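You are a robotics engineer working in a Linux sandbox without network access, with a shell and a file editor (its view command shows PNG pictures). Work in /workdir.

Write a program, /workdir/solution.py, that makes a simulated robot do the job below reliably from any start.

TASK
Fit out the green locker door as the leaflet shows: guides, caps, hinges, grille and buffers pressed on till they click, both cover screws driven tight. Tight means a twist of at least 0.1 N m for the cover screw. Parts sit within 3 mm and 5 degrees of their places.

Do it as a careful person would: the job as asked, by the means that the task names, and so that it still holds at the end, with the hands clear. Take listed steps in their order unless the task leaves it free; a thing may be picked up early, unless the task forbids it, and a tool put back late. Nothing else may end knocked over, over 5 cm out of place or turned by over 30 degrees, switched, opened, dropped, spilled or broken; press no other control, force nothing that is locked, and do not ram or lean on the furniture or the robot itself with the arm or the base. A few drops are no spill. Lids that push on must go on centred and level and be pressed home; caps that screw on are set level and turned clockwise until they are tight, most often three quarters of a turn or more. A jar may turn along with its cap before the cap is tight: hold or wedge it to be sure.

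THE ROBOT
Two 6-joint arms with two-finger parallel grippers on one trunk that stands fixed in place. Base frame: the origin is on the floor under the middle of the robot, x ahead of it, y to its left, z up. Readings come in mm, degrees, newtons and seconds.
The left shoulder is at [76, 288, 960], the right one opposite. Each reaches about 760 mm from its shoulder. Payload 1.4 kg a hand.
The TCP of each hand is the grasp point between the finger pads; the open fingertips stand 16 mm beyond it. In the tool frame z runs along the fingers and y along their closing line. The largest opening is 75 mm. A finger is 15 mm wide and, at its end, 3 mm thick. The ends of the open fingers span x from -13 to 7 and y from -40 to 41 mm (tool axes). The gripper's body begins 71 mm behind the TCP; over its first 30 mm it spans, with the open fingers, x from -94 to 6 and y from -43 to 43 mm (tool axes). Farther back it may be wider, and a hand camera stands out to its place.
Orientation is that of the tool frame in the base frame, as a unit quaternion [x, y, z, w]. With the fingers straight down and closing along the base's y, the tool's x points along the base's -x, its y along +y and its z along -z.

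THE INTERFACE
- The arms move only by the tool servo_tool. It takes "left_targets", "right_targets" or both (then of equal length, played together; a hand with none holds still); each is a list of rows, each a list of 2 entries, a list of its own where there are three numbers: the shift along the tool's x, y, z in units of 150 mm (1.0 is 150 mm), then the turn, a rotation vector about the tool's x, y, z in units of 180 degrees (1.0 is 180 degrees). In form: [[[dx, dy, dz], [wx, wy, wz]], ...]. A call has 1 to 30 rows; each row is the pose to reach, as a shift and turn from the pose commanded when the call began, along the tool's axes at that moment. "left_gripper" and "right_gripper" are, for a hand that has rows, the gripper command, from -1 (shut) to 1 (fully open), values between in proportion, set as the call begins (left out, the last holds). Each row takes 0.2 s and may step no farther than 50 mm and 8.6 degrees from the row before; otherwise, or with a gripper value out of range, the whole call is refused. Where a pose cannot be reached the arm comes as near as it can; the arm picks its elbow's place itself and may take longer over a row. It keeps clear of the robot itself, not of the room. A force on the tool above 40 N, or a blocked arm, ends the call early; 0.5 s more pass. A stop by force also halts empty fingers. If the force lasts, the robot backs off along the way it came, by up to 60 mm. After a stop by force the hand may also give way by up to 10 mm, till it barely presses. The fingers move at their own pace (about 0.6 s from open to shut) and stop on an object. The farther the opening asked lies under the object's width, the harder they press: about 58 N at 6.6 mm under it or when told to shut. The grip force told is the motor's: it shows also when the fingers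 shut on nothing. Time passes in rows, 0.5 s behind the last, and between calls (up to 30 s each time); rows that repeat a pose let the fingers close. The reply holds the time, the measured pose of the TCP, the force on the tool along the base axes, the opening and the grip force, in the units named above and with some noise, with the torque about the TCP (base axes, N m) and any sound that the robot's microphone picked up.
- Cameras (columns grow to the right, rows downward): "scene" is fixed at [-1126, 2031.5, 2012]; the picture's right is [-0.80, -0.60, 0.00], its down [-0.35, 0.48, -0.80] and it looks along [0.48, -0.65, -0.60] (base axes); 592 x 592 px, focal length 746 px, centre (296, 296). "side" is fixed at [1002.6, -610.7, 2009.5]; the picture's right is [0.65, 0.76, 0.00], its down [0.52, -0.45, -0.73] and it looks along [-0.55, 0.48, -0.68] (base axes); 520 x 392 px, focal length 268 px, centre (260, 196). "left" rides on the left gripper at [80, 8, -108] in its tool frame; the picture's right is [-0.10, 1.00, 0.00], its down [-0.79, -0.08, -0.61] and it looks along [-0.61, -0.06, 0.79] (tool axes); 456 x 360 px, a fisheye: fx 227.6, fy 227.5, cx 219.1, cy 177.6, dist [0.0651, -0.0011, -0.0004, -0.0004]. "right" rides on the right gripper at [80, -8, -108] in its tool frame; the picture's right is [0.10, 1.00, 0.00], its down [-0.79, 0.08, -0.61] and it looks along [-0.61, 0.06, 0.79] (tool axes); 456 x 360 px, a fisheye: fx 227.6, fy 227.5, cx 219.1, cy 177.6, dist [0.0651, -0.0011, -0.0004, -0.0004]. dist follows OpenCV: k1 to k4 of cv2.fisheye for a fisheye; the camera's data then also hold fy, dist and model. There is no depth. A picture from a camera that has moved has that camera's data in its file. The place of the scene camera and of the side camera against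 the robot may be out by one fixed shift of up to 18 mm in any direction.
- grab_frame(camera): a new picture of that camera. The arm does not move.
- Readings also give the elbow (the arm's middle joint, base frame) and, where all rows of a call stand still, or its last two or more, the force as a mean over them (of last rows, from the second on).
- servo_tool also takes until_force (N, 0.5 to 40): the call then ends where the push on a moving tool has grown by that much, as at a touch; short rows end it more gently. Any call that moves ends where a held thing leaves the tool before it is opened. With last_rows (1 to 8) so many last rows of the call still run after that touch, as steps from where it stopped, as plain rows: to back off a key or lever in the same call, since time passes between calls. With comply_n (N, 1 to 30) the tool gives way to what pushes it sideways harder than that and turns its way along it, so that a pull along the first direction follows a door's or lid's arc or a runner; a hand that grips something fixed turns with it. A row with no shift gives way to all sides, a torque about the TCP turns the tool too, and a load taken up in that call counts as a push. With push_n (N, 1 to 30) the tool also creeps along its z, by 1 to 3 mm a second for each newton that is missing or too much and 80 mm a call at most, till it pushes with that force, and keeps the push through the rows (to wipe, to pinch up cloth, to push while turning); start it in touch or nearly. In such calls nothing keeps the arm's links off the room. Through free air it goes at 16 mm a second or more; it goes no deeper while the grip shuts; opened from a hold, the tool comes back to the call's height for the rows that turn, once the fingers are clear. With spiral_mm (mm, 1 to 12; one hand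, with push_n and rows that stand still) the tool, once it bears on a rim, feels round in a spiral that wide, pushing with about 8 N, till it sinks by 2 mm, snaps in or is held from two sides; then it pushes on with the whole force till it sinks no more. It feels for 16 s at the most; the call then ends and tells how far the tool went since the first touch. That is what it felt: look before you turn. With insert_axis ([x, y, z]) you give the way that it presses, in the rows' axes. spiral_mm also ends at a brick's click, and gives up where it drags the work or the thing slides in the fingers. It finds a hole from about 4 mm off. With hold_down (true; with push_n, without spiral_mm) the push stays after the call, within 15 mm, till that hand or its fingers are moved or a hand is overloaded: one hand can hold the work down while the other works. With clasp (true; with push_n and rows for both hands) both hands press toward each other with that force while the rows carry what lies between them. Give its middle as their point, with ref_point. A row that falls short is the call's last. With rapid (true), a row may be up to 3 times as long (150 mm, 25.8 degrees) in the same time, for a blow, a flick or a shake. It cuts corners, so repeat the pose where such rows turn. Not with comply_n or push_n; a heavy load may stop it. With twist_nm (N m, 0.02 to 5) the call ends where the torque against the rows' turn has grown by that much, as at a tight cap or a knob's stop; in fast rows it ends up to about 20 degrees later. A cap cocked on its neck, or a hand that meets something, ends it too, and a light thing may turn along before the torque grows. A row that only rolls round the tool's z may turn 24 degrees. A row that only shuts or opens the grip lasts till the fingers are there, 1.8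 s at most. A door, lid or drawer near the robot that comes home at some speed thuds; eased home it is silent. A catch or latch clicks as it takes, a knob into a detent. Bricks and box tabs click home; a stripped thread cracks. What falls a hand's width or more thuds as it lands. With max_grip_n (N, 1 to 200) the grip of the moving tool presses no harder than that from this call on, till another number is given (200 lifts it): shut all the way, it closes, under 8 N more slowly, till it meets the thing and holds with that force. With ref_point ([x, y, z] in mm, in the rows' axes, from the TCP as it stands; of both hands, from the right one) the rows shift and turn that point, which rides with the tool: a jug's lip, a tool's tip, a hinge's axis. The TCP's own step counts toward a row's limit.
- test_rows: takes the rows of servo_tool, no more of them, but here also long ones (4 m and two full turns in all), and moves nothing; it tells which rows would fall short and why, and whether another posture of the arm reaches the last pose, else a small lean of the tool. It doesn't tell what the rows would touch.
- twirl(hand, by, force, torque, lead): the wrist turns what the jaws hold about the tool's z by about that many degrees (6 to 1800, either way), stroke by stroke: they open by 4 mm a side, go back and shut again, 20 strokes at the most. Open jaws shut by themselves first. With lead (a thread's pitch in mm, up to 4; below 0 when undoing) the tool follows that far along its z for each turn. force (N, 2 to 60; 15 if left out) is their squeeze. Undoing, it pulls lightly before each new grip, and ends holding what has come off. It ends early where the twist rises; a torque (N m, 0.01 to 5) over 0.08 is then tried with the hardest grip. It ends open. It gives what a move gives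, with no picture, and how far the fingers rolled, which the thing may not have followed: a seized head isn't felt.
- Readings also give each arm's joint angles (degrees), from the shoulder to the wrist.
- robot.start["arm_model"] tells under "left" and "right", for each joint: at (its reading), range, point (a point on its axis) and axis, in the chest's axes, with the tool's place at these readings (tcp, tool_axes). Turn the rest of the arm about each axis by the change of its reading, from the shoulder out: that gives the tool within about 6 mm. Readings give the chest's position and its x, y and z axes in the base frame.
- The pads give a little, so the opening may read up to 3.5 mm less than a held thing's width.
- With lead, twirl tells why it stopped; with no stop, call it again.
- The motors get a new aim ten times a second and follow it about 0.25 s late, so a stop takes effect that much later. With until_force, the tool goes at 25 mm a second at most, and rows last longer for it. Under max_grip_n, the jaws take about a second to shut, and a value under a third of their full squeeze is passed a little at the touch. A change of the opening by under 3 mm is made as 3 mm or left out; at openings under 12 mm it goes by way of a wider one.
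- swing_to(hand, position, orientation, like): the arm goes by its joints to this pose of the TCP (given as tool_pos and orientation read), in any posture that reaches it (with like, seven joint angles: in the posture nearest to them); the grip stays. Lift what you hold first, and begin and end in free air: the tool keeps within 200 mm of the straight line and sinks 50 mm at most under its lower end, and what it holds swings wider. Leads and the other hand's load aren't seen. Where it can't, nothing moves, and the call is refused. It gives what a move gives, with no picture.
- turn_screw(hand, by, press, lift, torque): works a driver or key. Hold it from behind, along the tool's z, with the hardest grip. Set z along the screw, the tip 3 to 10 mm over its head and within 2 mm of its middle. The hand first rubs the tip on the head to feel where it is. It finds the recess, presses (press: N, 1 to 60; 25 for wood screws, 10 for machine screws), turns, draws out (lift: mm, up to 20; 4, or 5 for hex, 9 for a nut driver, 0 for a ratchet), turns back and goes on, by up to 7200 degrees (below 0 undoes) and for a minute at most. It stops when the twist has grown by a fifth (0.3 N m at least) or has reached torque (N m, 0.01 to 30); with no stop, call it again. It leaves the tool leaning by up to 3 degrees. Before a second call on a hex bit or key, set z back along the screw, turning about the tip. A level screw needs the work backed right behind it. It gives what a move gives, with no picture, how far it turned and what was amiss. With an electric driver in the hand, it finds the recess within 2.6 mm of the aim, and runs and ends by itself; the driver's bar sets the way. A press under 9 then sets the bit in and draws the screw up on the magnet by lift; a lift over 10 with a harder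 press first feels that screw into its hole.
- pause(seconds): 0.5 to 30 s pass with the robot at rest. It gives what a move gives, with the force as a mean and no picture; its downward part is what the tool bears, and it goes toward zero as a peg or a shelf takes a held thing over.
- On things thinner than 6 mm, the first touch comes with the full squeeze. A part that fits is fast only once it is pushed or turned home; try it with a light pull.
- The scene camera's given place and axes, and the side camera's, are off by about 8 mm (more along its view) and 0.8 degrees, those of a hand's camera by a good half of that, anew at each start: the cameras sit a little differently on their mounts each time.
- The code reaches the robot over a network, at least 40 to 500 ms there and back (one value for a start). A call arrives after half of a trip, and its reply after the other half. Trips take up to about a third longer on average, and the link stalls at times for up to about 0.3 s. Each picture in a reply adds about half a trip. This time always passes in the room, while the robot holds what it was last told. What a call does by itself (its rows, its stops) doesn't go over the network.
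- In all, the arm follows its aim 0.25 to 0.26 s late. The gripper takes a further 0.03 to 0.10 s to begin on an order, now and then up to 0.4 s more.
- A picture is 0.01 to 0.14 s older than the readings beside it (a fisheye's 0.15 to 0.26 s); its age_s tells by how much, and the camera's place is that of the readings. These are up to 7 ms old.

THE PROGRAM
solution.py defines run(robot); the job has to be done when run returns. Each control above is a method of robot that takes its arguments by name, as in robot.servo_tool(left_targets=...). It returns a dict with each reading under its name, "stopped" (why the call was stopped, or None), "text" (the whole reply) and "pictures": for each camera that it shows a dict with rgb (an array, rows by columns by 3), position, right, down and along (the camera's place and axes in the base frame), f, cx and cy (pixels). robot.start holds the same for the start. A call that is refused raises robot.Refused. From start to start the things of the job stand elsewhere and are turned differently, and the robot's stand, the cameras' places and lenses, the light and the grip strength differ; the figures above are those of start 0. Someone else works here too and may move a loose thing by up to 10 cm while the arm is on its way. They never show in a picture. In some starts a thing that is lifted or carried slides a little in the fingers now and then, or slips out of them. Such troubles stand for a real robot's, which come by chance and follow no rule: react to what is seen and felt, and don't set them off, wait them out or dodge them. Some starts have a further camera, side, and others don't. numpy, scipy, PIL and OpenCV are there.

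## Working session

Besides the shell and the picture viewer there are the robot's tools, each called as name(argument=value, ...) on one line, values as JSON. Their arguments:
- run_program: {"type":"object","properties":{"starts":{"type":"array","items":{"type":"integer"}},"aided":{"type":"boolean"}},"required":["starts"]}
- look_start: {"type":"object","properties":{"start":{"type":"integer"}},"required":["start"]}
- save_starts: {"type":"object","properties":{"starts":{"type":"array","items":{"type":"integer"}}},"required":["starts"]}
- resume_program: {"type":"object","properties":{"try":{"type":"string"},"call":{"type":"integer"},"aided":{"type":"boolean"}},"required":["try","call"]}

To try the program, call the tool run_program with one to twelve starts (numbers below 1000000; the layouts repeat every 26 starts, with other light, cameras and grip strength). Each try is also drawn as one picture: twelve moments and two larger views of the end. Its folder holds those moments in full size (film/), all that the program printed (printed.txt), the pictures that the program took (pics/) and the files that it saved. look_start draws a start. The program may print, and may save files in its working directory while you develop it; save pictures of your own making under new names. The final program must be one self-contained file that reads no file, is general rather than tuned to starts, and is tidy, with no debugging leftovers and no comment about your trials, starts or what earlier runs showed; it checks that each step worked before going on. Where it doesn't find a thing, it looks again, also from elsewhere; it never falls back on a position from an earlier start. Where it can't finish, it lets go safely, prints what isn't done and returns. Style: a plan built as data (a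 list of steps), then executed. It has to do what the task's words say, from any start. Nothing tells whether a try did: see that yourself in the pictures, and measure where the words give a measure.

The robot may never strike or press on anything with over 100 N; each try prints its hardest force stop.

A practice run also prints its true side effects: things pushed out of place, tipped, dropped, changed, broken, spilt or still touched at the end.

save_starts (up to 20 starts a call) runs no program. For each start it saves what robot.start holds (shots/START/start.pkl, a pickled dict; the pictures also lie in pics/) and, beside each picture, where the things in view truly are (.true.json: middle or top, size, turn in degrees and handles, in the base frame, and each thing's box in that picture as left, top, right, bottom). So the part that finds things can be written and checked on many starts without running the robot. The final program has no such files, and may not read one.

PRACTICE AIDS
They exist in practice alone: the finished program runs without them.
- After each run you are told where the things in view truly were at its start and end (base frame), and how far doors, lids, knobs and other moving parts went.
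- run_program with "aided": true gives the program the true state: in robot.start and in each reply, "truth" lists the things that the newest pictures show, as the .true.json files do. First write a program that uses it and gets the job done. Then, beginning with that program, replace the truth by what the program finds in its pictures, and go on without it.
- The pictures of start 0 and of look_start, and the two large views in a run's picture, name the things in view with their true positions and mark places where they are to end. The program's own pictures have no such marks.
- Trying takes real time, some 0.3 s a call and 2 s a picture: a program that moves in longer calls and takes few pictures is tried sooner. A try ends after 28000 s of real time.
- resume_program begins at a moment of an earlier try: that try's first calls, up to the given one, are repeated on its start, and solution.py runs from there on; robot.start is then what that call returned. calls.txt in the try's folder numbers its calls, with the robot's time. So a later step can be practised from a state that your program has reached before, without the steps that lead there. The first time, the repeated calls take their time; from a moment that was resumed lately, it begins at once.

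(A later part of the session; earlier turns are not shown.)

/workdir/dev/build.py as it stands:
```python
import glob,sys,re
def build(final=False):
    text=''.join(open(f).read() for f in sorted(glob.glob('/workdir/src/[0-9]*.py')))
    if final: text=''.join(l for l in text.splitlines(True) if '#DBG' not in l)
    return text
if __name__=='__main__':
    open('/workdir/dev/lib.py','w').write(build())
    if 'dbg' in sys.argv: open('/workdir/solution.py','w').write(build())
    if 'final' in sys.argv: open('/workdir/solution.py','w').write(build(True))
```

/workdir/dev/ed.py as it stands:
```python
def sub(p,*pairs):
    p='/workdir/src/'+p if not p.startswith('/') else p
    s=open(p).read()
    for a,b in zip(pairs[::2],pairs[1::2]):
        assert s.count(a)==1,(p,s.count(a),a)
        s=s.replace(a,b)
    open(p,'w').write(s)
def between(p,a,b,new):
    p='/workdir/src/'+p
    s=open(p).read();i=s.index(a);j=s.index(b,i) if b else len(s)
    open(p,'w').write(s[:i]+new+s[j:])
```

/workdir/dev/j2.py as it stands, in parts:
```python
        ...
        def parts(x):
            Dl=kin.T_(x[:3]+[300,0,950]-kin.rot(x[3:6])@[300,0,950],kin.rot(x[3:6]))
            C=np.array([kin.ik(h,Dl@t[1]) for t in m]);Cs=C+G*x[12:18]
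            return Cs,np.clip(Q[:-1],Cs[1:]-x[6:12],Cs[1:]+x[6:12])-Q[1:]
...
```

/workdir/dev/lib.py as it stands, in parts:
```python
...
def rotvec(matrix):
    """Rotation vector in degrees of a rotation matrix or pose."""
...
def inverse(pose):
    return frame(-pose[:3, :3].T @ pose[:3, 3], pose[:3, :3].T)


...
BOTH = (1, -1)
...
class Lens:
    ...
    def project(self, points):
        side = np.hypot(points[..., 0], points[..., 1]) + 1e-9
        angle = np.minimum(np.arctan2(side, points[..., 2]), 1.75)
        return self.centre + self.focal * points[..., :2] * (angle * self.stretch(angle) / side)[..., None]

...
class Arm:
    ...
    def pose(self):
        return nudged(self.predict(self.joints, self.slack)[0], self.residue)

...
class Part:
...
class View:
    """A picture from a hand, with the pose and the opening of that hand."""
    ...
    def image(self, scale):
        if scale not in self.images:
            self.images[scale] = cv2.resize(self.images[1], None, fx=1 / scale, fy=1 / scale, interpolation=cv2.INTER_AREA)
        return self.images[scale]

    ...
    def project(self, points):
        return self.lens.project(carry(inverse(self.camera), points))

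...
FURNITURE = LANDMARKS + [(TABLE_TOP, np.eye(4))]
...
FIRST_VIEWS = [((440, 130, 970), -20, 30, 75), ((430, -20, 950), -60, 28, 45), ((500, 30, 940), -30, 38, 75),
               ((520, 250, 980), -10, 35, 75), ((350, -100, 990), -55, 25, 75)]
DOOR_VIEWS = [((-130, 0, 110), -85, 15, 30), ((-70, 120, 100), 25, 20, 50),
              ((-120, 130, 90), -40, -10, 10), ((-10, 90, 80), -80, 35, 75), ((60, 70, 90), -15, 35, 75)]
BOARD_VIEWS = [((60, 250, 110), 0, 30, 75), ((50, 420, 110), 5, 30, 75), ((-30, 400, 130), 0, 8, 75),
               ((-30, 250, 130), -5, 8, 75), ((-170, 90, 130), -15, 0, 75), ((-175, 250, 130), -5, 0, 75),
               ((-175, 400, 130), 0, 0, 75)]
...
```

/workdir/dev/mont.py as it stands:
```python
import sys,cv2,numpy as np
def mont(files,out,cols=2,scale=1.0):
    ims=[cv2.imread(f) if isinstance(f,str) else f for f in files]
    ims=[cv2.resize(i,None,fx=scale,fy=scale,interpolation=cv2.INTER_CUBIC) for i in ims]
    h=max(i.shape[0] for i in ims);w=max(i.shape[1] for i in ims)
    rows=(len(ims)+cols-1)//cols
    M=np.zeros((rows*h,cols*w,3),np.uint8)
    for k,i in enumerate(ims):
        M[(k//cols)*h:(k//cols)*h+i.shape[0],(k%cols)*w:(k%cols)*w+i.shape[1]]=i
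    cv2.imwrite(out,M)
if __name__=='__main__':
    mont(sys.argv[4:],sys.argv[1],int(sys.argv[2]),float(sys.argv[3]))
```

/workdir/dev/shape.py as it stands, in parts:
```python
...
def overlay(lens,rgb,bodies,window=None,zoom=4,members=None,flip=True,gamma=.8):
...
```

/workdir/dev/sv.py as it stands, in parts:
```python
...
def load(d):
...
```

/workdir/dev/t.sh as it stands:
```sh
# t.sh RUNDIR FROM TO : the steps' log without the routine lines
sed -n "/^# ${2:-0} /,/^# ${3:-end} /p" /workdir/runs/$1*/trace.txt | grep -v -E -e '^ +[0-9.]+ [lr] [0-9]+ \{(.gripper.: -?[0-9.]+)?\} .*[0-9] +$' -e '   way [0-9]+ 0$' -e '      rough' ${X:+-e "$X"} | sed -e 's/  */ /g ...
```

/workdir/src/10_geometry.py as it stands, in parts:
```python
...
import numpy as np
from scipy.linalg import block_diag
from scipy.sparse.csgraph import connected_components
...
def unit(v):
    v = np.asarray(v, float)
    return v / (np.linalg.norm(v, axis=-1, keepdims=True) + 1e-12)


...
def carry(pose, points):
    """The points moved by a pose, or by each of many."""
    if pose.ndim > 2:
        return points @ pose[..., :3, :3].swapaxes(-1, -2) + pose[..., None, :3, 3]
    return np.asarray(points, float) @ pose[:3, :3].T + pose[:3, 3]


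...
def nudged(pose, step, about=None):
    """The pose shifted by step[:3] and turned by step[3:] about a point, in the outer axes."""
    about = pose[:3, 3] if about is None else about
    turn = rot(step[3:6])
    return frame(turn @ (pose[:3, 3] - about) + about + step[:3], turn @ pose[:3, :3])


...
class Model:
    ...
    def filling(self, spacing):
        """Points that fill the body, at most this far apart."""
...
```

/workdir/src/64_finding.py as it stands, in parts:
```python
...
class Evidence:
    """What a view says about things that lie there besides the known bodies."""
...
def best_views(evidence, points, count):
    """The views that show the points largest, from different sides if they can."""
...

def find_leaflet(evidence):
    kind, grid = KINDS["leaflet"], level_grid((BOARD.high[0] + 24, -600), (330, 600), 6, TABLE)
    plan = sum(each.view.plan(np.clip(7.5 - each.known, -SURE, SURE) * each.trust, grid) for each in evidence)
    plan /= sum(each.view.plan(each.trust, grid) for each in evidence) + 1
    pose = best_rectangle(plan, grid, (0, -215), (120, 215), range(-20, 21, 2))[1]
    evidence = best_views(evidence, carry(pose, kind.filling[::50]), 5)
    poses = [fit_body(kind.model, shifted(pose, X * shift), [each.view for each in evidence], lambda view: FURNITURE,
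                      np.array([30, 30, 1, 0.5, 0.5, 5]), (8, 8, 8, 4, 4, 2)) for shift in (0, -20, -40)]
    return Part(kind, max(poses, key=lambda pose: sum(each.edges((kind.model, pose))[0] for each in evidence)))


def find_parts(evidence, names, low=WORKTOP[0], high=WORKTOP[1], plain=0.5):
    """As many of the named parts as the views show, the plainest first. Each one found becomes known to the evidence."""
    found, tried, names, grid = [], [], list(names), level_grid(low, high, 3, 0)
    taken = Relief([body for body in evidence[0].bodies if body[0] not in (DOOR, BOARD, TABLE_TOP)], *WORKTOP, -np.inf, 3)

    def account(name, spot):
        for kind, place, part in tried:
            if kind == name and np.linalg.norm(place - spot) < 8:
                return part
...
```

View /workdir/v/a.png

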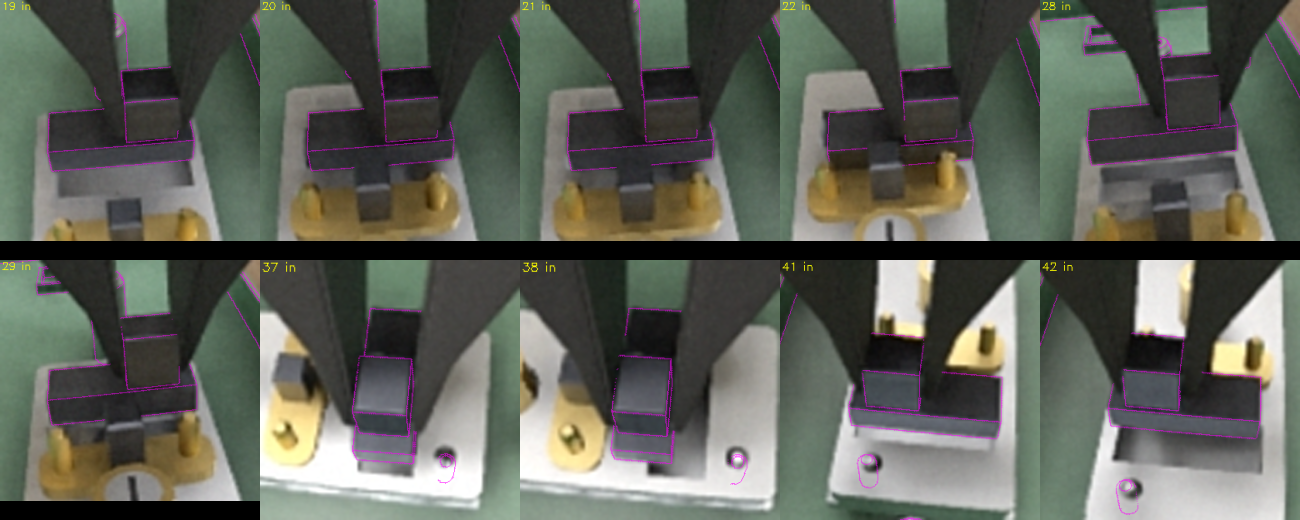

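```bash
cd /workdir; X='look \[|height|eased|host' sh dev/t.sh 025_start9 9 10; X='look \[|height|eased|host' sh dev/t.sh 025_start12 9 10
```

```text
# 9 fit cover screw call 774 real 1146 cpu 180
 fetch 3.7 [16.4 -276.2 4.3] r p0 pad3 pitch0 sl0
1455.1 r 1 {} [-54.4 -1.2 67.7] F [0.3 1.3 -3.8] g72.7 
1460.7 r 24 {gripper: -0.29} [20.1 -277. 44.6] F [-6.9 0.4 1.1] g26.5 
 recheck True 13/0.06/1.09 [-0.9 0.4 -0. 0. -0. -0.1] 9/-0.08/0.82 p76
1464.1 r 6 {} [19.6 -276.4 25.7] F [-1.8 -0.9 3.3] g26.5 
1465.0 r 1 {} [19.8 -276.6 24. ] F [-0.3 -0.1 2.1] g26.5 
1465.9 r 1 {} [18.3 -276.6 21.8] F [1.4 -1.3 2.4] g26.5 
1466.8 r 1 {} [18.2 -276.6 20.4] F [-9.9 0.1 1.8] g26.5 
1467.7 r 1 {} [19.5 -276.9 19.5] F [1.2 0. 1.6] g26.5 
1468.7 r 1 {} [19.9 -277. 18.5] F [-0.2 0.4 2.3] g26.5 
1470.2 r 4 {1.5} [20.2 -277. 17.4] F [-2.3 1.2 4.9] g26.5 
1471.9 r 4 {gripper: -1.0} [20.5 -277.8 16.9] F [-7.9 -0.3 5.5] g9.4 
1473.9 r 6 {} [17.5 -277.7 42.4] F [1.6 -0.2 -3.6] g9.4 
 deliver None [-36.8 -313.6 2.7]
1478.5 r 19 {} [-38.8 -329.3 33.4] F [-2.7 1.4 2.1] g9.4 
1480.0 r 4 {} [-42.1 -328.8 29.7] F [-2.9 0.8 1.8] g9.4 
 inhand False 10/0.63/0.78 [0.5 1.2 0.3 1.5 -0.5 -0.2] 9/0.48/0.66 [0.6 2.7 2.8 11.1 -3.8 1. ] p77
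1482.3 r 4 {} [-40.5 -331.4 20.9] F [-2.7 0.1 2.7] g9.4 
1484.4 r 7 {2.0} [-40.2 -331.5 18.2] F [-5.2 -0.9 7.2] g9.4 
1486.0 r 3 {gripper: -0.3} [-36. -332.3 18.1] F [-3.7 -0.6 6.6] g26.5 
1488.5 r 9 {} [-41.8 -331. 43.9] F [1. -0.5 -3.6] g26.5 
 fetch 1.5 [-38.4 -325.4 4.6] r p0 pad4 pitch54 sl0
1494.2 r 24 {gripper: -0.29} [-71.8 -339.5 62.4] F [-6. 3.5 1.2] g26.5 
1497.5 r 13 {gripper: -0.29} [-41.2 -337.2 44. ] F [-2.9 2. 2.4] g26.5 
 recheck False 0/0.00/0.00 [0. 0. 0. 0. 0. 0.] 0/0.00/0.00 p78
 MISHAP the cover screw does not lie as it did
1499.5 r 2 {} [-40.3 -336.4 44.1] F [-3.4 2.1 1.6] g26.5 
1504.8 r 22 {gripper: 1.0} [-14.1 -281.9 38. ] F [-9.1 -1.1 1.4] g75.0 
1511.0 r 24 {gripper: 1.0} [-21.8 -349.3 81.9] F [6.2 0.6 -1.8] g75.0 
1512.8 r 5 {gripper: 1.0} [-32.1 -350.1 58.4] F [-2.7 0.5 1.8] g75.0 
1517.7 r 18 {gripper: 1.0} [-20.7 -326.4 59.6] F [2.9 0. -2.6] g75.0 
 cover screw [-40. -327. 5.] True 65/0.63/1.31 t79 65/0.59/1.38 t77 49/0.48/1.06 t107 41/0.34/0.90 t112
found cover screw [-40. -327. 5.] 65/0.63/1.31 True
 fetch 1.5 [-39.9 -326.6 4.5] r p0 pad4 pitch54 sl0
1525.4 r 22 {gripper: -0.29} [-44.7 -339. 44.1] F [-4.3 3.2 2.4] g26.9 
 recheck False 0/0.00/0.00 [0. 0. 0. 0. 0. 0.] p79
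 MISHAP the cover screw does not lie as it did
1527.2 r 2 {} [-43.9 -338. 44.1] F [-3.3 4.8 2.5] g26.9 
1532.6 r 22 {gripper: 1.0} [-14.6 -283.4 36.5] F [-8. -2.3 1.6] g75.0 
1538.7 r 24 {gripper: 1.0} [-23.7 -350. 83.4] F [7. -0.9 -1.5] g75.0 
1540.5 r 5 {gripper: 1.0} [-32.2 -351. 58.5] F [-0.5 -0.4 3.5] g75.0 
1545.4 r 18 {gripper: 1.0} [-24. -328.2 60.1] F [6.6 0.4 -2. ] g75.0 
 cover screw [-40. -327. 4.] True 64/0.63/1.42 t79 65/0.62/1.41 t76 45/0.30/1.19 t102 43/0.31/1.02 t119
found cover screw [-40. -327. 4.] 64/0.63/1.42 True
 fetch 1.8 [-39.6 -326.5 4.4] r p0 pad4 pitch54 sl0
1552.2 r 22 {gripper: -0.29} [-44.2 -338.8 43. ] F [-1. 1. 2.3] g26.2 
 recheck False 0/0.00/0.00 [0. 0. 0. 0. 0. 0.] p80
 MISHAP the cover screw does not lie as it did
1554.1 r 2 {} [-43.6 -338.1 42.7] F [-1.2 1.2 1.7] g26.2 
1559.4 r 22 {gripper: 1.0} [-14.4 -282.4 38.3] F [-8.7 -1.9 2. ] g75.0 
1565.6 r 24 {gripper: 1.0} [-23.5 -350.5 82. ] F [6.9 -0.1 -1.8] g75.0 
1567.3 r 5 {gripper: 1.0} [-33.8 -350.8 57.4] F [-5.2 0.6 1.2] g75.0 
1572.3 r 18 {gripper: 1.0} [-21.5 -327.6 61.7] F [3.7 0.3 -1.9] g75.0 
 cover screw [-39. -327. 5.] True 57/0.55/1.13 t79 55/0.56/1.16 t78 39/0.45/0.87 t115 37/0.17/0.85 t82
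found cover screw [-39. -327. 5.] 57/0.55/1.13 True
 fetch 1.8 [-38.9 -326.8 4.5] r p0 pad4 pitch54 sl0
1580.3 r 21 {gripper: -0.29} [-44.9 -338.9 42.7] F [-4.2 4.2 1.9] g26.7 
 recheck False 0/0.00/0.00 [0. 0. 0. 0. 0. 0.] p81
 MISHAP the cover screw does not lie as it did
1582.1 r 2 {} [-44.6 -338.1 42.8] F [-3.5 4.7 2.1] g26.7 
1587.4 r 22 {gripper: 1.0} [-13.3 -283.6 38.1] F [-2.3 -0.7 2.1] g75.0 
1593.6 r 24 {gripper: 1.0} [-23.6 -349.6 82.6] F [6.9 0.9 -2.5] g75.0 
1595.4 r 5 {gripper: 1.0} [-32.6 -351.7 58. ] F [-0.1 0.6 2.4] g75.0 
1600.3 r 18 {gripper: 1.0} [-19.5 -328.2 60.7] F [6.9 -0.7 -3.1] g75.0 
 cover screw [-39. -326. 4.] True 59/0.55/1.16 t79 59/0.50/1.22 t75 38/0.27/0.97 t108 38/0.33/0.86 t104
found cover screw [-39. -326. 4.] 59/0.55/1.16 True
 fetch 2.1 [-39.4 -326.5 4.5] r p0 pad4 pitch54 sl0
1607.9 r 22 {gripper: -0.29} [-45.5 -338.4 43.1] F [-4.9 4.4 1.9] g26.5 
 recheck False 0/0.00/0.00 [0. 0. 0. 0. 0. 0.] p82
 MISHAP the cover screw does not lie as it did
1609.8 r 2 {} [-45. -337.7 43. ] F [-4.4 3.3 2. ] g26.5 
1615.1 r 22 {gripper: 1.0} [-14.5 -282.9 39.1] F [-2.6 -0.3 2.2] g75.0 
1621.4 r 24 {gripper: 1.0} [-23. -349.5 80.9] F [7.1 -0.7 -1. ] g75.0 
1623.1 r 5 {gripper: 1.0} [-34.5 -351.2 58.4] F [-4. 1.4 2.5] g75.0 
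1628.1 r 18 {gripper: 1.0} [-20.7 -328.2 61.1] F [3.1 -0.7 -2.5] g75.0 
 cover screw [-40. -326. 4.] True 64/0.66/1.25 t79 64/0.62/1.32 t76 45/0.35/1.11 t105 45/0.37/0.99 t115
found cover screw [-40. -326. 4.] 64/0.66/1.25 True
 fetch 2.1 [-39.9 -326.4 4.5] r p0 pad4 pitch54 sl0
1635.9 r 22 {gripper: -0.29} [-43.9 -338.4 43.7] F [-0.6 1.8 2.9] g26.9 
 recheck False 0/0.00/0.00 [0. 0. 0. 0. 0. 0.] p83
 MISHAP the cover screw does not lie as it did
1637.8 r 2 {} [-43.7 -337.7 43.4] F [-1.2 2.4 2. ] g26.9 
1643.0 r 22 {gripper: 1.0} [-15.3 -281.7 37. ] F [-8.9 -2.2 -0.3] g75.0 
1649.3 r 24 {gripper: 1.0} [-24.4 -351.2 83. ] F [6.1 -1. -1.2] g75.0 
1651.0 r 5 {gripper: 1.0} [-33.8 -350.4 58.7] F [-2.8 1.2 2.6] g75.0 
1656.1 r 18 {gripper: 1.0} [-21.3 -327.4 60.2] F [7.4 -0.5 -2.7] g75.0 
 cover screw [-40. -326. 4.] True 64/0.54/1.35 t79 63/0.49/1.34 t78 50/0.31/1.15 t70 37/0.22/0.89 t107
found cover screw [-40. -326. 4.] 64/0.54/1.35 True
 fetch 2.4 [-39.9 -326.3 4.2] r p0 pad4 pitch54 sl0
1664.0 r 22 {gripper: -0.29} [-44.6 -337.7 43.4] F [0.4 0.7 3.1] g26.9 
 recheck False 0/0.00/0.00 [0. 0. 0. 0. 0. 0.] p84
 MISHAP the cover screw does not lie as it did
1665.8 r 2 {} [-44.3 -337.8 43. ] F [-0.5 0.9 2.7] g26.9 
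1671.2 r 22 {gripper: 1.0} [-13.6 -283.1 36.9] F [-7.4 -1.8 2.6] g75.0 
1677.4 r 24 {gripper: 1.0} [-25.6 -350.3 82.6] F [7. 1.2 -1.2] g75.0 
1679.1 r 5 {gripper: 1.0} [-33.1 -350.6 58.8] F [-4.4 1. 0.6] g75.0 
1684.1 r 18 {gripper: 1.0} [-22.2 -327.3 60.8] F [6. -0.5 -2. ] g75.0 
 cover screw [-40. -326. 4.] True 65/0.48/1.43 t79 66/0.47/1.42 t76 55/0.43/1.24 t72 46/0.39/1.05 t116
found cover screw [-40. -326. 4.] 65/0.48/1.43 True
 fetch 2.3 [-40. -326.3 4.3] r p0 pad4 pitch54 sl0
1691.7 r 22 {gripper: -0.29} [-44.8 -338.4 43.4] F [-3.8 3.8 2.5] g26.2 
 recheck False 0/0.00/0.00 [0. 0. 0. 0. 0. 0.] p85
 MISHAP the cover screw does not lie as it did
1693.5 r 2 {} [-44.6 -338.2 43.1] F [-3.7 2.9 2.1] g26.2 
1698.8 r 22 {gripper: 1.0} [-15.1 -282.2 37.6] F [-6.9 -0.9 2. ] g75.0 
1705.0 r 24 {gripper: 1.0} [-24.9 -350.3 81.6] F [7.3 0.1 -0.9] g75.0 
1706.8 r 5 {gripper: 1.0} [-32.8 -351.6 59.7] F [-6.4 1.4 0.5] g75.0 
1711.7 r 18 {gripper: 1.0} [-22.6 -326.1 59.6] F [5.8 0.1 -2.7] g75.0 
 cover screw [-40. -326. 4.] True 62/0.51/1.34 t79 61/0.49/1.37 t74 54/0.44/1.14 t70 44/0.22/1.01 t111
found cover screw [-40. -326. 4.] 62/0.51/1.34 True
# FAILED the cover screw does not go home
1717.4 r 13 {} [-283.3 -421.8 226.9] F [0.7 1.4 -2.8] g75.0 
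# 10 fit cover screw call 875 real 1267 cpu 214
# 9 fit cover screw call 487 real 733 cpu 183
 cover screw [177. 244. -5.] True 15/0.03/0.75 t179 16/0.29/0.70 t164 9/0.19/0.43 t14 7/-0.06/0.35 t86
 cover screw [196. 157. -7.] True 12/0.11/0.55 t79 11/0.15/0.56 t86 8/-0.02/0.41 t95 6/0.04/0.28 t79
 cover screw [201. 165. -7.] True 7/0.02/0.37 t79 7/0.04/0.39 t76 7/-0.05/0.33 t105 6/0.04/0.28 t79
 cover screw [189. 183. -7.] True 8/-0.02/0.46 t79 9/0.08/0.45 t88 9/0.09/0.43 t87 6/0.05/0.31 t79
 cover screw [188. 212. -7.] True 7/-0.05/0.36 t79 6/-0.10/0.39 t91 6/-0.13/0.34 t88 4/-0.19/0.24 t136
 cover screw [194. 145. -5.] False 15/0.21/0.63 t83 15/0.21/0.63 t83 14/0.27/0.55 t87 12/0.25/0.44 t83
 cover screw [207. 73. -5.] False 13/0.33/0.51 t88 13/0.33/0.51 t88 12/0.20/0.49 t89 11/0.40/0.44 t84
 cover screw [196. 157. -7.] True 12/0.11/0.55 t79 11/0.15/0.56 t86 8/-0.02/0.41 t95 6/0.04/0.28 t79
 cover screw [206. 64. -4.] False 13/0.37/0.51 t87 13/0.37/0.51 t87 13/0.33/0.50 t87 11/0.31/0.42 t81
found cover screw [177. 244. -5.] 15/0.03/0.75 True
 fetch inf [177.1 244.3 -5.4] l p1 pad3 pitch40 sl0
 rough [(0.4), (0.4), (0.4)]
 recheck True 9/0.29/0.57 [1.3 1.1 0.1 -0. -0. -0. ] p50
 910.2 l 4 {1.5} [170.4 244.5 3.5] F [-3.8 -0.8 9.3] g16.8 
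 MISHAP the fingers missed the cover screw
 cover screw [196. 245. -3.] False 25/0.44/0.64 t130 25/0.44/0.64 t130 22/0.41/0.58 t65 20/0.53/0.43 t55
 cover screw [200. 237. -8.] True 21/0.36/0.51 t79 21/0.36/0.56 t77 19/0.36/0.47 t93 18/0.31/0.45 t100
 cover screw [196. 224. -7.] True 22/0.19/0.60 t79 23/0.32/0.48 t102 20/0.37/0.53 t72 12/0.44/0.28 t75
 cover screw [201. 173. -3.] False 23/0.42/0.56 t113 23/0.42/0.56 t113 22/0.30/0.48 t69 21/0.49/0.49 t79
 cover screw [212. 146. -7.] True 20/0.45/0.55 t79 22/0.46/0.56 t75 21/0.46/0.61 t84 19/0.50/0.50 t106
 cover screw [210. 198. -10.] False 19/0.42/0.43 t101 19/0.42/0.43 t101 17/0.39/0.40 t79 15/0.44/0.36 t93
 cover screw [196. 245. -3.] False 25/0.44/0.64 t130 25/0.44/0.64 t130 22/0.41/0.58 t65 20/0.53/0.43 t55
 cover screw [205. 146. -3.] False 25/0.50/0.66 t94 25/0.50/0.66 t94 23/0.44/0.58 t81 21/0.42/0.52 t79
 cover screw [201. 237. -8.] True 17/0.45/0.57 t79 12/0.38/0.38 t75 11/0.40/0.33 t65 9/0.40/0.26 t102
found cover screw [205. 146. -3.] 25/0.50/0.66 False
 fetch 5.5 [205.3 146. -2.7] l p0 pad4 pitch0 sl-29
 recheck True 9/0.33/0.63 [-0.8 2. 0.1 -1.9 0.4 2.1] p51
 MISHAP the fingers missed the cover screw
 cover screw [223. 247. -3.] False 12/0.40/0.57 t170 12/0.40/0.57 t170 5/0.35/0.15 t6 5/0.51/0.17 t141
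 cover screw [225. 224. -1.] False 4/0.32/0.14 t8 4/0.32/0.14 t8 2/0.17/0.26 t148 1/0.17/0.05 t172
1000.9 l 24 {gripper: 1.0} [160.2 91.2 114.4] F [6. -0.7 1.1] g74.5 
1003.0 l 8 {gripper: 1.0} [159. 89.6 76.4] F [-13.8 4.8 -0.5] g74.5 
 cover screw [224. 248. -6.] True 14/0.27/0.41 t179 15/0.31/0.37 t178 7/0.32/0.13 t1 4/0.13/0.30 t132
 cover screw [225. 246. -5.] True 11/0.31/0.31 t63 12/0.29/0.40 t5 10/0.21/0.28 t175 8/0.24/0.20 t120
 cover screw [287. 258. -7.] False 8/-0.05/0.65 t146 8/-0.05/0.65 t146 7/-0.32/0.59 t42 4/-0.43/0.48 t85
found cover screw [287. 258. -7.] 8/-0.05/0.65 False
 fetch inf [286.8 258.4 -6.9] 
 rough []
# FAILED no hand can take the cover screw
1017.2 l 23 {} [-286.5 474.8 230. ] F [5.4 2.3 2.6] g74.5 
# 10 fit cover screw call 588 real 858 cpu 232
```

```bash
cd /workdir; cat dev/sv.py dev/fp.py | head -70; grep -n -i "screw " runs/025_start12/trace.txt | grep -v rough | head -24 | cut -c1-120; grep "^found" runs/025_start15/trace.txt | head -20 | cut -c1-60 | paste - -; ls runs/025_start12/pics | head -3; sed -i 's/ -e .^ +\[0-9.\]+ \[lr\] \[0-9\]+ \\{(.gripper.: -?\[0-9.\]+)?\\} .\*\[0-9\] +\$./ -e "^ *[0-9.]+ [lr] [0-9]+ \\{(.gripper.: -?[0-9.]+)?\\} .*[0-9] +$"/' dev/t.sh; cat dev/t.sh | cut -c1-250
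```

```text
from lib import *
import pickle,glob,dbg
dbg.LOG=open('/dev/stdout','w')
RUNS=sorted(glob.glob('/workdir/runs/02[12]_*'))
def load(d):
    if not d.startswith('/'): d=[r for r in sorted(glob.glob('/workdir/runs/*')) if r.endswith('start'+d) and glob.glob(r+'/survey.pkl')][-1] if d.isdigit() else '/workdir/runs/'+d
    A,V,T=pickle.load(open(d+'/survey.pkl','rb'))
    for v in V: v.images={1:v.images[1].astype(np.float32)};v.__dict__.pop('blind',None)
    rods=sorted([t['centre'] for t in T if 'latch rod' in t['name']],key=lambda c:c[1])
    kit=np.array([np.round((rods[0][0]-5-35)/50)*50+35,np.round((rods[0][1]-345-30)/50)*50+30,752])
    U={}
    for t in T: U[(t['name'],tuple(np.round(t['centre'])))]=t
    return A,V,[(t['name'],np.array(t['centre'])-kit,t['yaw'],t['tilt']) for t in U.values()]
def ortho(V,z,cell=1.5):
    g=np.moveaxis(np.mgrid[300:-320:-cell,560:-560:-cell],0,-1);P=np.dstack([g,np.full(g.shape[:2],z)])
    best=np.zeros(g.shape[:2]);im=np.zeros(g.shape[:2]+(3,),np.float32)
    for v in V:
        px=v.project(P).astype(np.float32);ok=cv2.remap((~v.blind).astype(np.float32),px,None,0)
        d=P-v.camera[:3,3];w=ok*np.abs(d[...,2])/np.linalg.norm(d,axis=-1)**3
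        s=w>best;im[s]=cv2.remap(v.image(1),px,None,cv2.INTER_CUBIC)[s];best=np.maximum(best,w)
    return np.clip(im,0,255).astype(np.uint8)[:,:,::-1].copy()
def crops(V,c,r=40,n=4,size=260):
    out=[]
    for v in sorted(V,key=lambda v:np.linalg.norm(v.camera[:3,3]-c)):
        p=v.project(np.array(c,float));
        if not(5<p[0]<450 and 5<p[1]<270) or v.blind[int(p[1]),int(p[0])]: continue
        h=r*228/np.linalg.norm(v.camera[:3,3]-c);s=size/2/h
        M=np.array([[-s,0,size/2+s*p[0]],[0,-s,size/2+s*p[1]]])
        out.append(np.clip(cv2.warpAffine(v.image(1),M,(size,size),flags=cv2.INTER_CUBIC),0,255).astype(np.uint8)[:,:,::-1].copy())
        if len(out)==n: break
    while len(out)<n: out.append(np.zeros((size,size,3),np.uint8))
    return out
NAMES=['leaflet','screwdriver','lock case','barrel','follower','dead bolt','lock cover','grille','stiffener']+2*['rod guide','latch rod','cover screw','hinge','push cap','buffer']
from shape import overlay
def sheet(V,parts,out,n=2,size=150):
    from mont import mont
    ims=[]
    for p in parts:
        if p.kind.name in('leaflet',): continue
        W=sorted([v for v in V if v.sees(p.centre[None])[0]],key=lambda v:np.linalg.norm(v.camera[:3,3]-p.centre))[:n]
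        for v in W:
            eye=inverse(v.camera);c=v.project(p.centre);h=max(16,p.kind.model.radius*1.2*228/np.linalg.norm(v.camera[:3,3]-p.centre))
            im=overlay(v.lens,v.image(1),[(m,eye@T) for m,T in [p.body]+FURNITURE],(c-h,c+h),max(1,int(round(size/2/h))),[0],gamma=1)
            ims.append(cv2.resize(im,(size,size)))
        ims+=[np.zeros((size,size,3),np.uint8)]*(n-len(W))
    mont(ims,out,10,1)
from sv import *
import sys,time,os
for s in sys.argv[1:]:
    A,V,T=load(s)
    for a in A: a.cast=np.array([0,-.06,4.8],np.float32)
    dbg.LOG=open(f'/tmp/fp{s}.log','w')
    t=time.time();E=[Evidence(v,FURNITURE) for v in V];L=find_leaflet(E);[e.add(L.body) for e in E];dbg.log('leaflet',L.pose[:3,3],rotvec(L.pose));P=find_parts(E,NAMES[1:]);dt=time.time()-t
    pickle.dump([(p.kind.name,p.pose,p.score,p.merit) for p in P],open(f'/tmp/fp{s}.pkl','wb'))
    miss=list(NAMES[1:]);[miss.remove(p.kind.name) for p in P]
    msg=[]
    for t in T:
        c=[p for p in P if p.kind.name.split()[-1] in t[0].split()[-1]]
        if not c: continue
        p=min(c,key=lambda p:np.linalg.norm(p.centre-t[1]));m=carry(p.pose,p.kind.model.middle)
        d=np.linalg.norm(m-t[1]);tilt=angle_between(p.pose[:3,2],Z)
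        if d>4 or abs(tilt-t[3])>12: msg.append('%s true %s tilt %d got %s tilt %d m%.2f'%(p.kind.name,t[1],t[3],m.round(),tilt,p.merit))
    print(s,'%.0fs'%dt,'missing',miss,'loose',[p.kind.name for p in P if not p.level],'minmerit %.2f'%min(p.merit for p in P),*msg,sep=' | ',flush=True)
    sheet(V,P,f'../v/fp{s}.png')
177:    cover screw [-110.  253.   16.] False 27/0.61/0.63 t54 27/0.61/0.63 t54 26/0.57/0.61 t127 21/0.60/0.46 t125
181:    cover screw [190. 205.  -7.] True 8/0.02/0.40 t79 8/0.04/0.38 t81 6/-0.15/0.33 t101 5/-0.08/0.26 t85
200:    cover screw [213.  57.  -7.] True 10/0.30/0.48 t79 9/0.48/0.37 t82 9/0.48/0.35 t93 6/0.42/0.25 t76
203:    cover screw [217.  51.  -7.] True 7/0.41/0.30 t79 8/0.53/0.32 t86 8/0.52/0.35 t83 7/0.43/0.33 t78
205:    cover screw [191. 190.  -7.] True 8/-0.02/0.37 t79 6/-0.17/0.34 t111 5/-0.00/0.28 t69 4/-0.14/0.27 t89
207:    cover screw [206. 103.  -7.] True 10/0.24/0.41 t79 11/0.12/0.58 t84 10/0.13/0.49 t83 9/0.18/0.39 t95
928:# 9 fit cover screw call 487 real 733 cpu 183
988:    cover screw [177. 244.  -5.] True 15/0.03/0.75 t179 16/0.29/0.70 t164 9/0.19/0.43 t14 7/-0.06/0.35 t86
990:    cover screw [196. 157.  -7.] True 12/0.11/0.55 t79 11/0.15/0.56 t86 8/-0.02/0.41 t95 6/0.04/0.28 t79
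992:    cover screw [201. 165.  -7.] True 7/0.02/0.37 t79 7/0.04/0.39 t76 7/-0.05/0.33 t105 6/0.04/0.28 t79
995:    cover screw [189. 183.  -7.] True 8/-0.02/0.46 t79 9/0.08/0.45 t88 9/0.09/0.43 t87 6/0.05/0.31 t79
997:    cover screw [188. 212.  -7.] True 7/-0.05/0.36 t79 6/-0.10/0.39 t91 6/-0.13/0.34 t88 4/-0.19/0.24 t136
999:    cover screw [194. 145.  -5.] False 15/0.21/0.63 t83 15/0.21/0.63 t83 14/0.27/0.55 t87 12/0.25/0.44 t83
1001:    cover screw [207.  73.  -5.] False 13/0.33/0.51 t88 13/0.33/0.51 t88 12/0.20/0.49 t89 11/0.40/0.44 t84
1003:    cover screw [196. 157.  -7.] True 12/0.11/0.55 t79 11/0.15/0.56 t86 8/-0.02/0.41 t95 6/0.04/0.28 t79
1005:    cover screw [206.  64.  -4.] False 13/0.37/0.51 t87 13/0.37/0.51 t87 13/0.33/0.50 t87 11/0.31/0.42 t81
1006:found cover screw [177. 244.  -5.] 15/0.03/0.75 True
1048:    cover screw [196. 245.  -3.] False 25/0.44/0.64 t130 25/0.44/0.64 t130 22/0.41/0.58 t65 20/0.53/0.43 t55
1050:    cover screw [200. 237.  -8.] True 21/0.36/0.51 t79 21/0.36/0.56 t77 19/0.36/0.47 t93 18/0.31/0.45 t100
1052:    cover screw [196. 224.  -7.] True 22/0.19/0.60 t79 23/0.32/0.48 t102 20/0.37/0.53 t72 12/0.44/0.28 t75
1054:    cover screw [201. 173.  -3.] False 23/0.42/0.56 t113 23/0.42/0.56 t113 22/0.30/0.48 t69 21/0.49/0.49 t79
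1056:    cover screw [212. 146.  -7.] True 20/0.45/0.55 t79 22/0.46/0.56 t75 21/0.46/0.61 t84 19/0.50/0.50 t106
1058:    cover screw [210. 198. -10.] False 19/0.42/0.43 t101 19/0.42/0.43 t101 17/0.39/0.40 t79 15/0.44/0.36 t93
1060:    cover screw [196. 245.  -3.] False 25/0.44/0.64 t130 25/0.44/0.64 t130 22/0.41/0.58 t65 20/0.53/0.43 t55
found stiffener [-162.    5.    5.] 1285/1.63/1.44 True	found lock case [-140.  245.    5.] 929/1.29/1.83 True
found grille [  69. -331.    8.] 336/0.91/1.46 True	found hinge [ -12. -245.   12.] 329/1.28/1.45 True
found follower [-71. 254.  12.] 149/0.68/1.59 True	found barrel [-21. 283.  14.] 117/0.79/1.71 True
found push cap [  51. -219.    8.] 83/0.77/1.70 True	found latch rod [-33. 344.  15.] 198/0.39/1.31 True
found dead bolt [ 67. 274.   8.] 156/1.08/1.76 True	found push cap [ 139. -213.    8.] 55/0.44/1.72 True
found buffer [ 111. -230.    4.] 67/0.39/1.48 False	found lock cover [-175. -350.   25.] 807/1.53/1.35 True
found screwdriver [ -45. -402.   13.] 233/0.54/0.99 True	found latch rod [194. -79. -10.] 136/0.30/1.14 True
found rod guide [-193.  251.    8.] 186/1.06/1.86 True	found buffer [134.  42.   7.] 46/0.14/1.44 True
found hinge [ 12. 391.   8.] 141/0.53/1.76 False	found cover screw [-131.  359.    9.] 23/0.64/0.83 False
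found grille [  66. -336.   10.] 1052/1.04/1.76 True	found hinge [-27. 378.   9.] 239/0.62/1.21 False
000_left.json
000_left.png
000_right.json
# t.sh RUNDIR FROM TO : the steps' log without the routine lines
sed -n "/^# ${2:-0} /,/^# ${3:-end} /p" /workdir/runs/$1*/trace.txt | grep -v -E -e "^ *[0-9.]+ [lr] [0-9]+ \{(.gripper.: -?[0-9.]+)?\} .*[0-9] +$" -e '   way [0-9]+ 0$' -e '      rough' ${X:+-e "$X"} | sed -e 's/  */ /g' -e 's/\[ /[/g' -e "s/'//g" -
```

```bash
cd /workdir/dev; python - <<'EOF'
import cv2,glob
from mont import mont
fs=sorted(glob.glob('/workdir/runs/025_start12/pics/*right.png'));print(len(fs),fs[12:16])
ims=[cv2.imread(f) for f in fs[13:16]]+[cv2.resize(cv2.imread(glob.glob('/workdir/runs/025_start9/o/078*')[0]),(360,360))]
fs=sorted(glob.glob('/workdir/runs/025_start12/pics/*left.png'))
ims+=[cv2.imread(fs[9]),cv2.imread(fs[13])]
mont(ims,'/workdir/v/a.png',3,1)
EOF
```

```text
34 ['/workdir/runs/025_start12/pics/071_right.png', '/workdir/runs/025_start12/pics/074_right.png', '/workdir/runs/025_start12/pics/076_right.png', '/workdir/runs/025_start12/pics/079_right.png']
```

View /workdir/v/a.png

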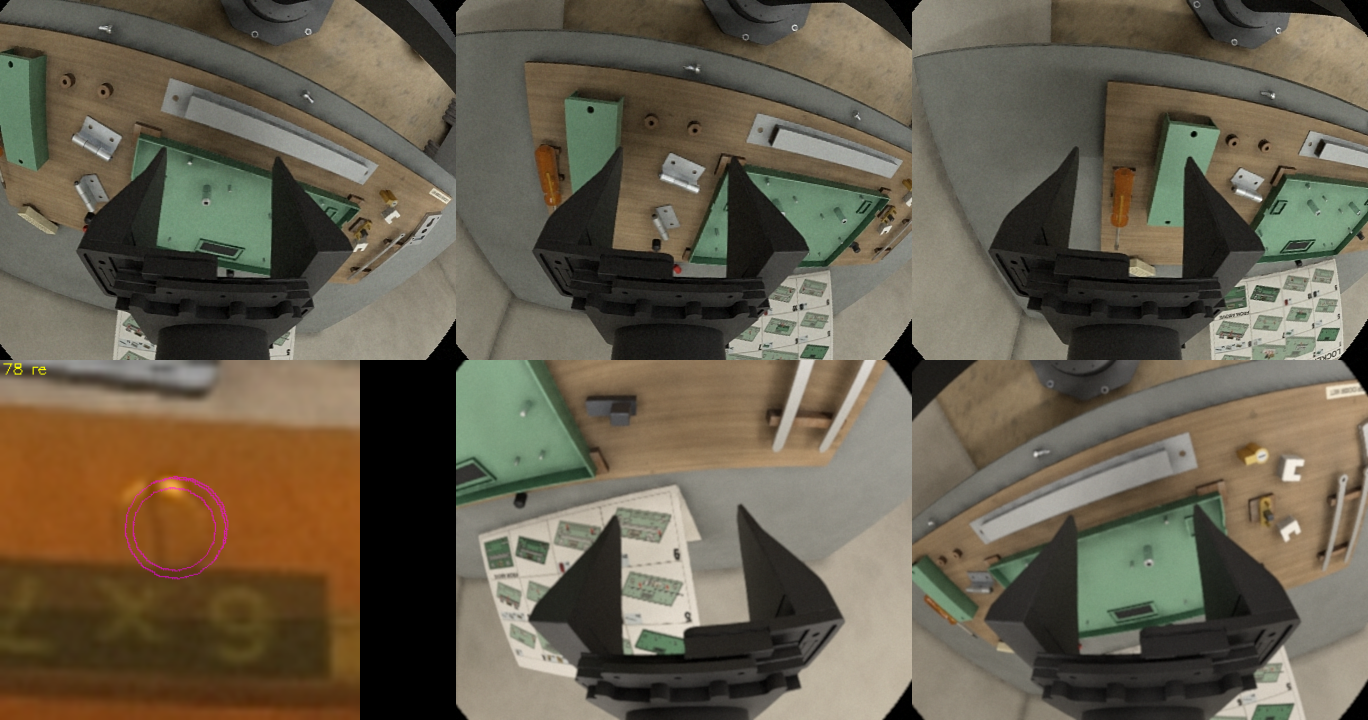

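```bash
cd /workdir/dev; cat > rs.py <<'EOF'
# rebuild survey views of a dev run from its first state pickle and its pictures
from lib import *
import pickle,glob,dbg,sys,json
from PIL import Image
def rebuild(run):
    d=glob.glob('/workdir/runs/'+run+'*')[0];f,k,n=pickle.load(open(sorted(glob.glob(d+'/state*.pkl'))[0],'rb'));V=[]
    for a in f.arms:
        fs=sorted(glob.glob(d+'/pics/*_%s.png'%a.hand));fs=[x for x in fs if not x.split('/')[-1].startswith('000')]
        m=len(a.sightings);gaps=[v[3] for v in FIRST_VIEWS[:m-12]+DOOR_VIEWS+BOARD_VIEWS]
        for s,p,g in zip(a.sightings,fs,gaps):
            v=View(a,{'rgb':np.array(Image.open(p).convert('RGB'))});v.pose=s[2];v.gap=g;V.append(v)
    return f,V
if __name__=='__main__':
    from shape import overlay
    from mont import mont
    ims=[]
    for r in sys.argv[1:]:
        f,V=rebuild(r);L=f.parts[0];print(r,len(V),L.pose[:3,3],rotvec(L.pose))
        for v in (V[7],V[8],V[len(V)//2+7],V[len(V)//2+8]):
            ims.append(overlay(v.lens,v.image(1),[(m,inverse(v.camera)@T) for m,T in [L.body]+FURNITURE],(np.zeros(2),np.array([456,360.])),1,[0,1,2],gamma=1))
    mont(ims,'/workdir/v/a.png',4,0.75)
EOF
OMP_NUM_THREADS=1 python rs.py 025_start12 025_start15 025_start4 025_start9
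```

```text
025_start12 30 [235.4  45.3  -9.6] [-0.7  0.6  3.8]
025_start15 30 [228.7  26.9  -9.1] [ 0.2 -0.1 -8.7]
025_start4 30 [186.4  31.8 -10.7] [0.1 0.3 4.6]
025_start9 30 [218.8 -22.4 -11.1] [0.1 0.5 6.6]
```

View /workdir/v/a.png

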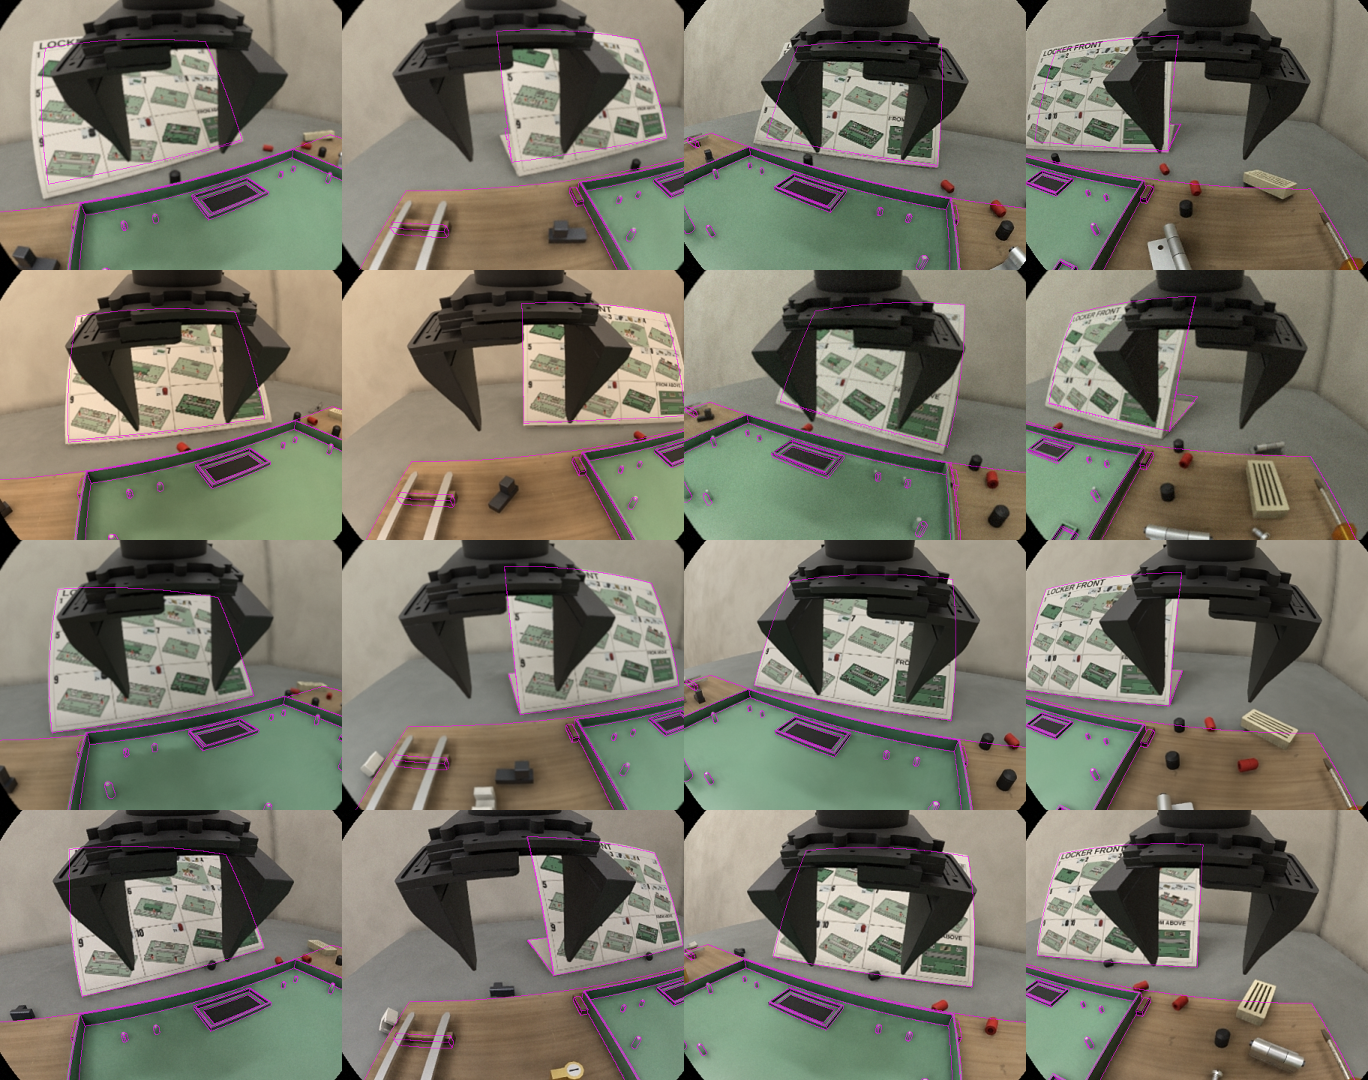

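```bash
cd /workdir/dev; cat > /tmp/e.py <<'EOF'
from ed import sub, between
between('64_finding.py','    evidence = best_views(evidence, carry(pose, kind.filling[::50]), 5)','def find_parts(','''    views = [each.view for each in best_views(evidence, carry(pose, kind.filling[::50]), 6)]
    slope = unit((145, 0, 261))
    edge = np.array([4 * Z + y * Y for y in range(-200, 201, 25)] + [4 * Z + up * slope + side * 210 * Y for side in BOTH for up in range(10, 130, 15)])
    inward = np.where(edge[:, 2:] > 4, -np.sign(edge[:, 1:2]) * Y, slope)
    for reach, cell, inset in ((10, 8, 7), (4, 2.5, 4)):
        steps = np.mgrid[-reach:reach + 1, -reach // 2:reach // 2 + 1, -4:5].reshape(3, -1).T * (cell, cell, cell / 7)
        poses = np.array([nudged(pose, np.r_[x, y, 0, 0, 0, turn]) for x, y, turn in steps])
        contrast = 0
        for view in views:
            light = np.where(view.blind, np.nan, np.log(view.image(1).sum(-1) + 30))
            inside, outside = (map_coordinates(light, view.project(carry(poses, edge + side * inset * inward)).T[::-1], order=0, cval=np.nan) for side in BOTH)
            contrast += np.nansum(np.clip(inside - outside, -0.2, 0.2), 0)
        pose = poses[contrast.argmax()]
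    return Part(kind, pose)


''')
sub('64_finding.py','def find_leaflet(evidence):\n','def find_leaflet(evidence):\n    """The leaflet: roughly from what hides the table, then from its white margin."""\n')
EOF
PYTHONPATH=. python /tmp/e.py; sed -n 1,20p ../src/10_geometry.py; sed -i 's/^from scipy.linalg import block_diag/from scipy.linalg import block_diag\nfrom scipy.ndimage import map_coordinates/' ../src/10_geometry.py; python build.py; cat > l6.py <<'EOF'
from rs import *
import sv,time
from shape import overlay
from mont import mont
ims=[]
for r in sys.argv[1:]:
    V=rebuild(r)[1] if '_' in r else sv.load(r)[1]
    E=[Evidence(v,FURNITURE) for v in V];t=time.time();L=find_leaflet(E);print(r,L.pose[:3,3],rotvec(L.pose),'%.1fs'%(time.time()-t))
    for v in (V[8],V[-7]):
        ims.append(overlay(v.lens,v.image(1),[(m,inverse(v.camera)@T) for m,T in [L.body]+FURNITURE],(np.array([0,100.]),np.array([456,360.])),1,[0],gamma=1))
mont(ims,'/workdir/v/a.png',6,0.55)
EOF
OMP_NUM_THREADS=1 python l6.py 025_start12 025_start15 025_start4 025_start9 26 27 29 47 48 33 46 36 45 41 38 63
```

```text
025_start12 [209.   37.5 -12. ] [ 0.   0.  10.9] 0.3s
025_start15 [209.  32. -12.] [  0.    0.  -10.9] 0.2s
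025_start4 [187.   32.5 -12. ] [0.  0.  3.7] 0.2s
025_start9 [215.  -23.5 -12. ] [0.  0.  6.7] 0.2s
26 [206.  44. -12.] [ 0.   0.  -7.1] 0.2s
27 [212.   13.5 -12. ] [ 0.   0.  -6.9] 0.2s
29 [209.5 -33.  -12. ] [0.  0.  0.8] 0.2s
47 [198.  36. -12.] [0.  0.  5.1] 0.2s
48 [214.5   3.  -12. ] [ 0.   0.  -2.8] 0.2s
33 [186. -36. -12.] [0.  0.  4.8] 0.2s
46 [203.5 -31.5 -12. ] [ 0.   0.  -5.4] 0.2s
36 [192.  -30.5 -12. ] [ 0.   0.  -2.4] 0.2s
45 [160.  90. -12.] [ 0.   0.  -0.5] 0.2s
41 [206.   28.5 -12. ] [  0.    0.  -10.1] 0.3s
38 [209.   37.5 -12. ] [ 0.   0.  10.9] 0.2s
63 [200.5 -39.5 -12. ] [0.  0.  8.4] 0.3s
```

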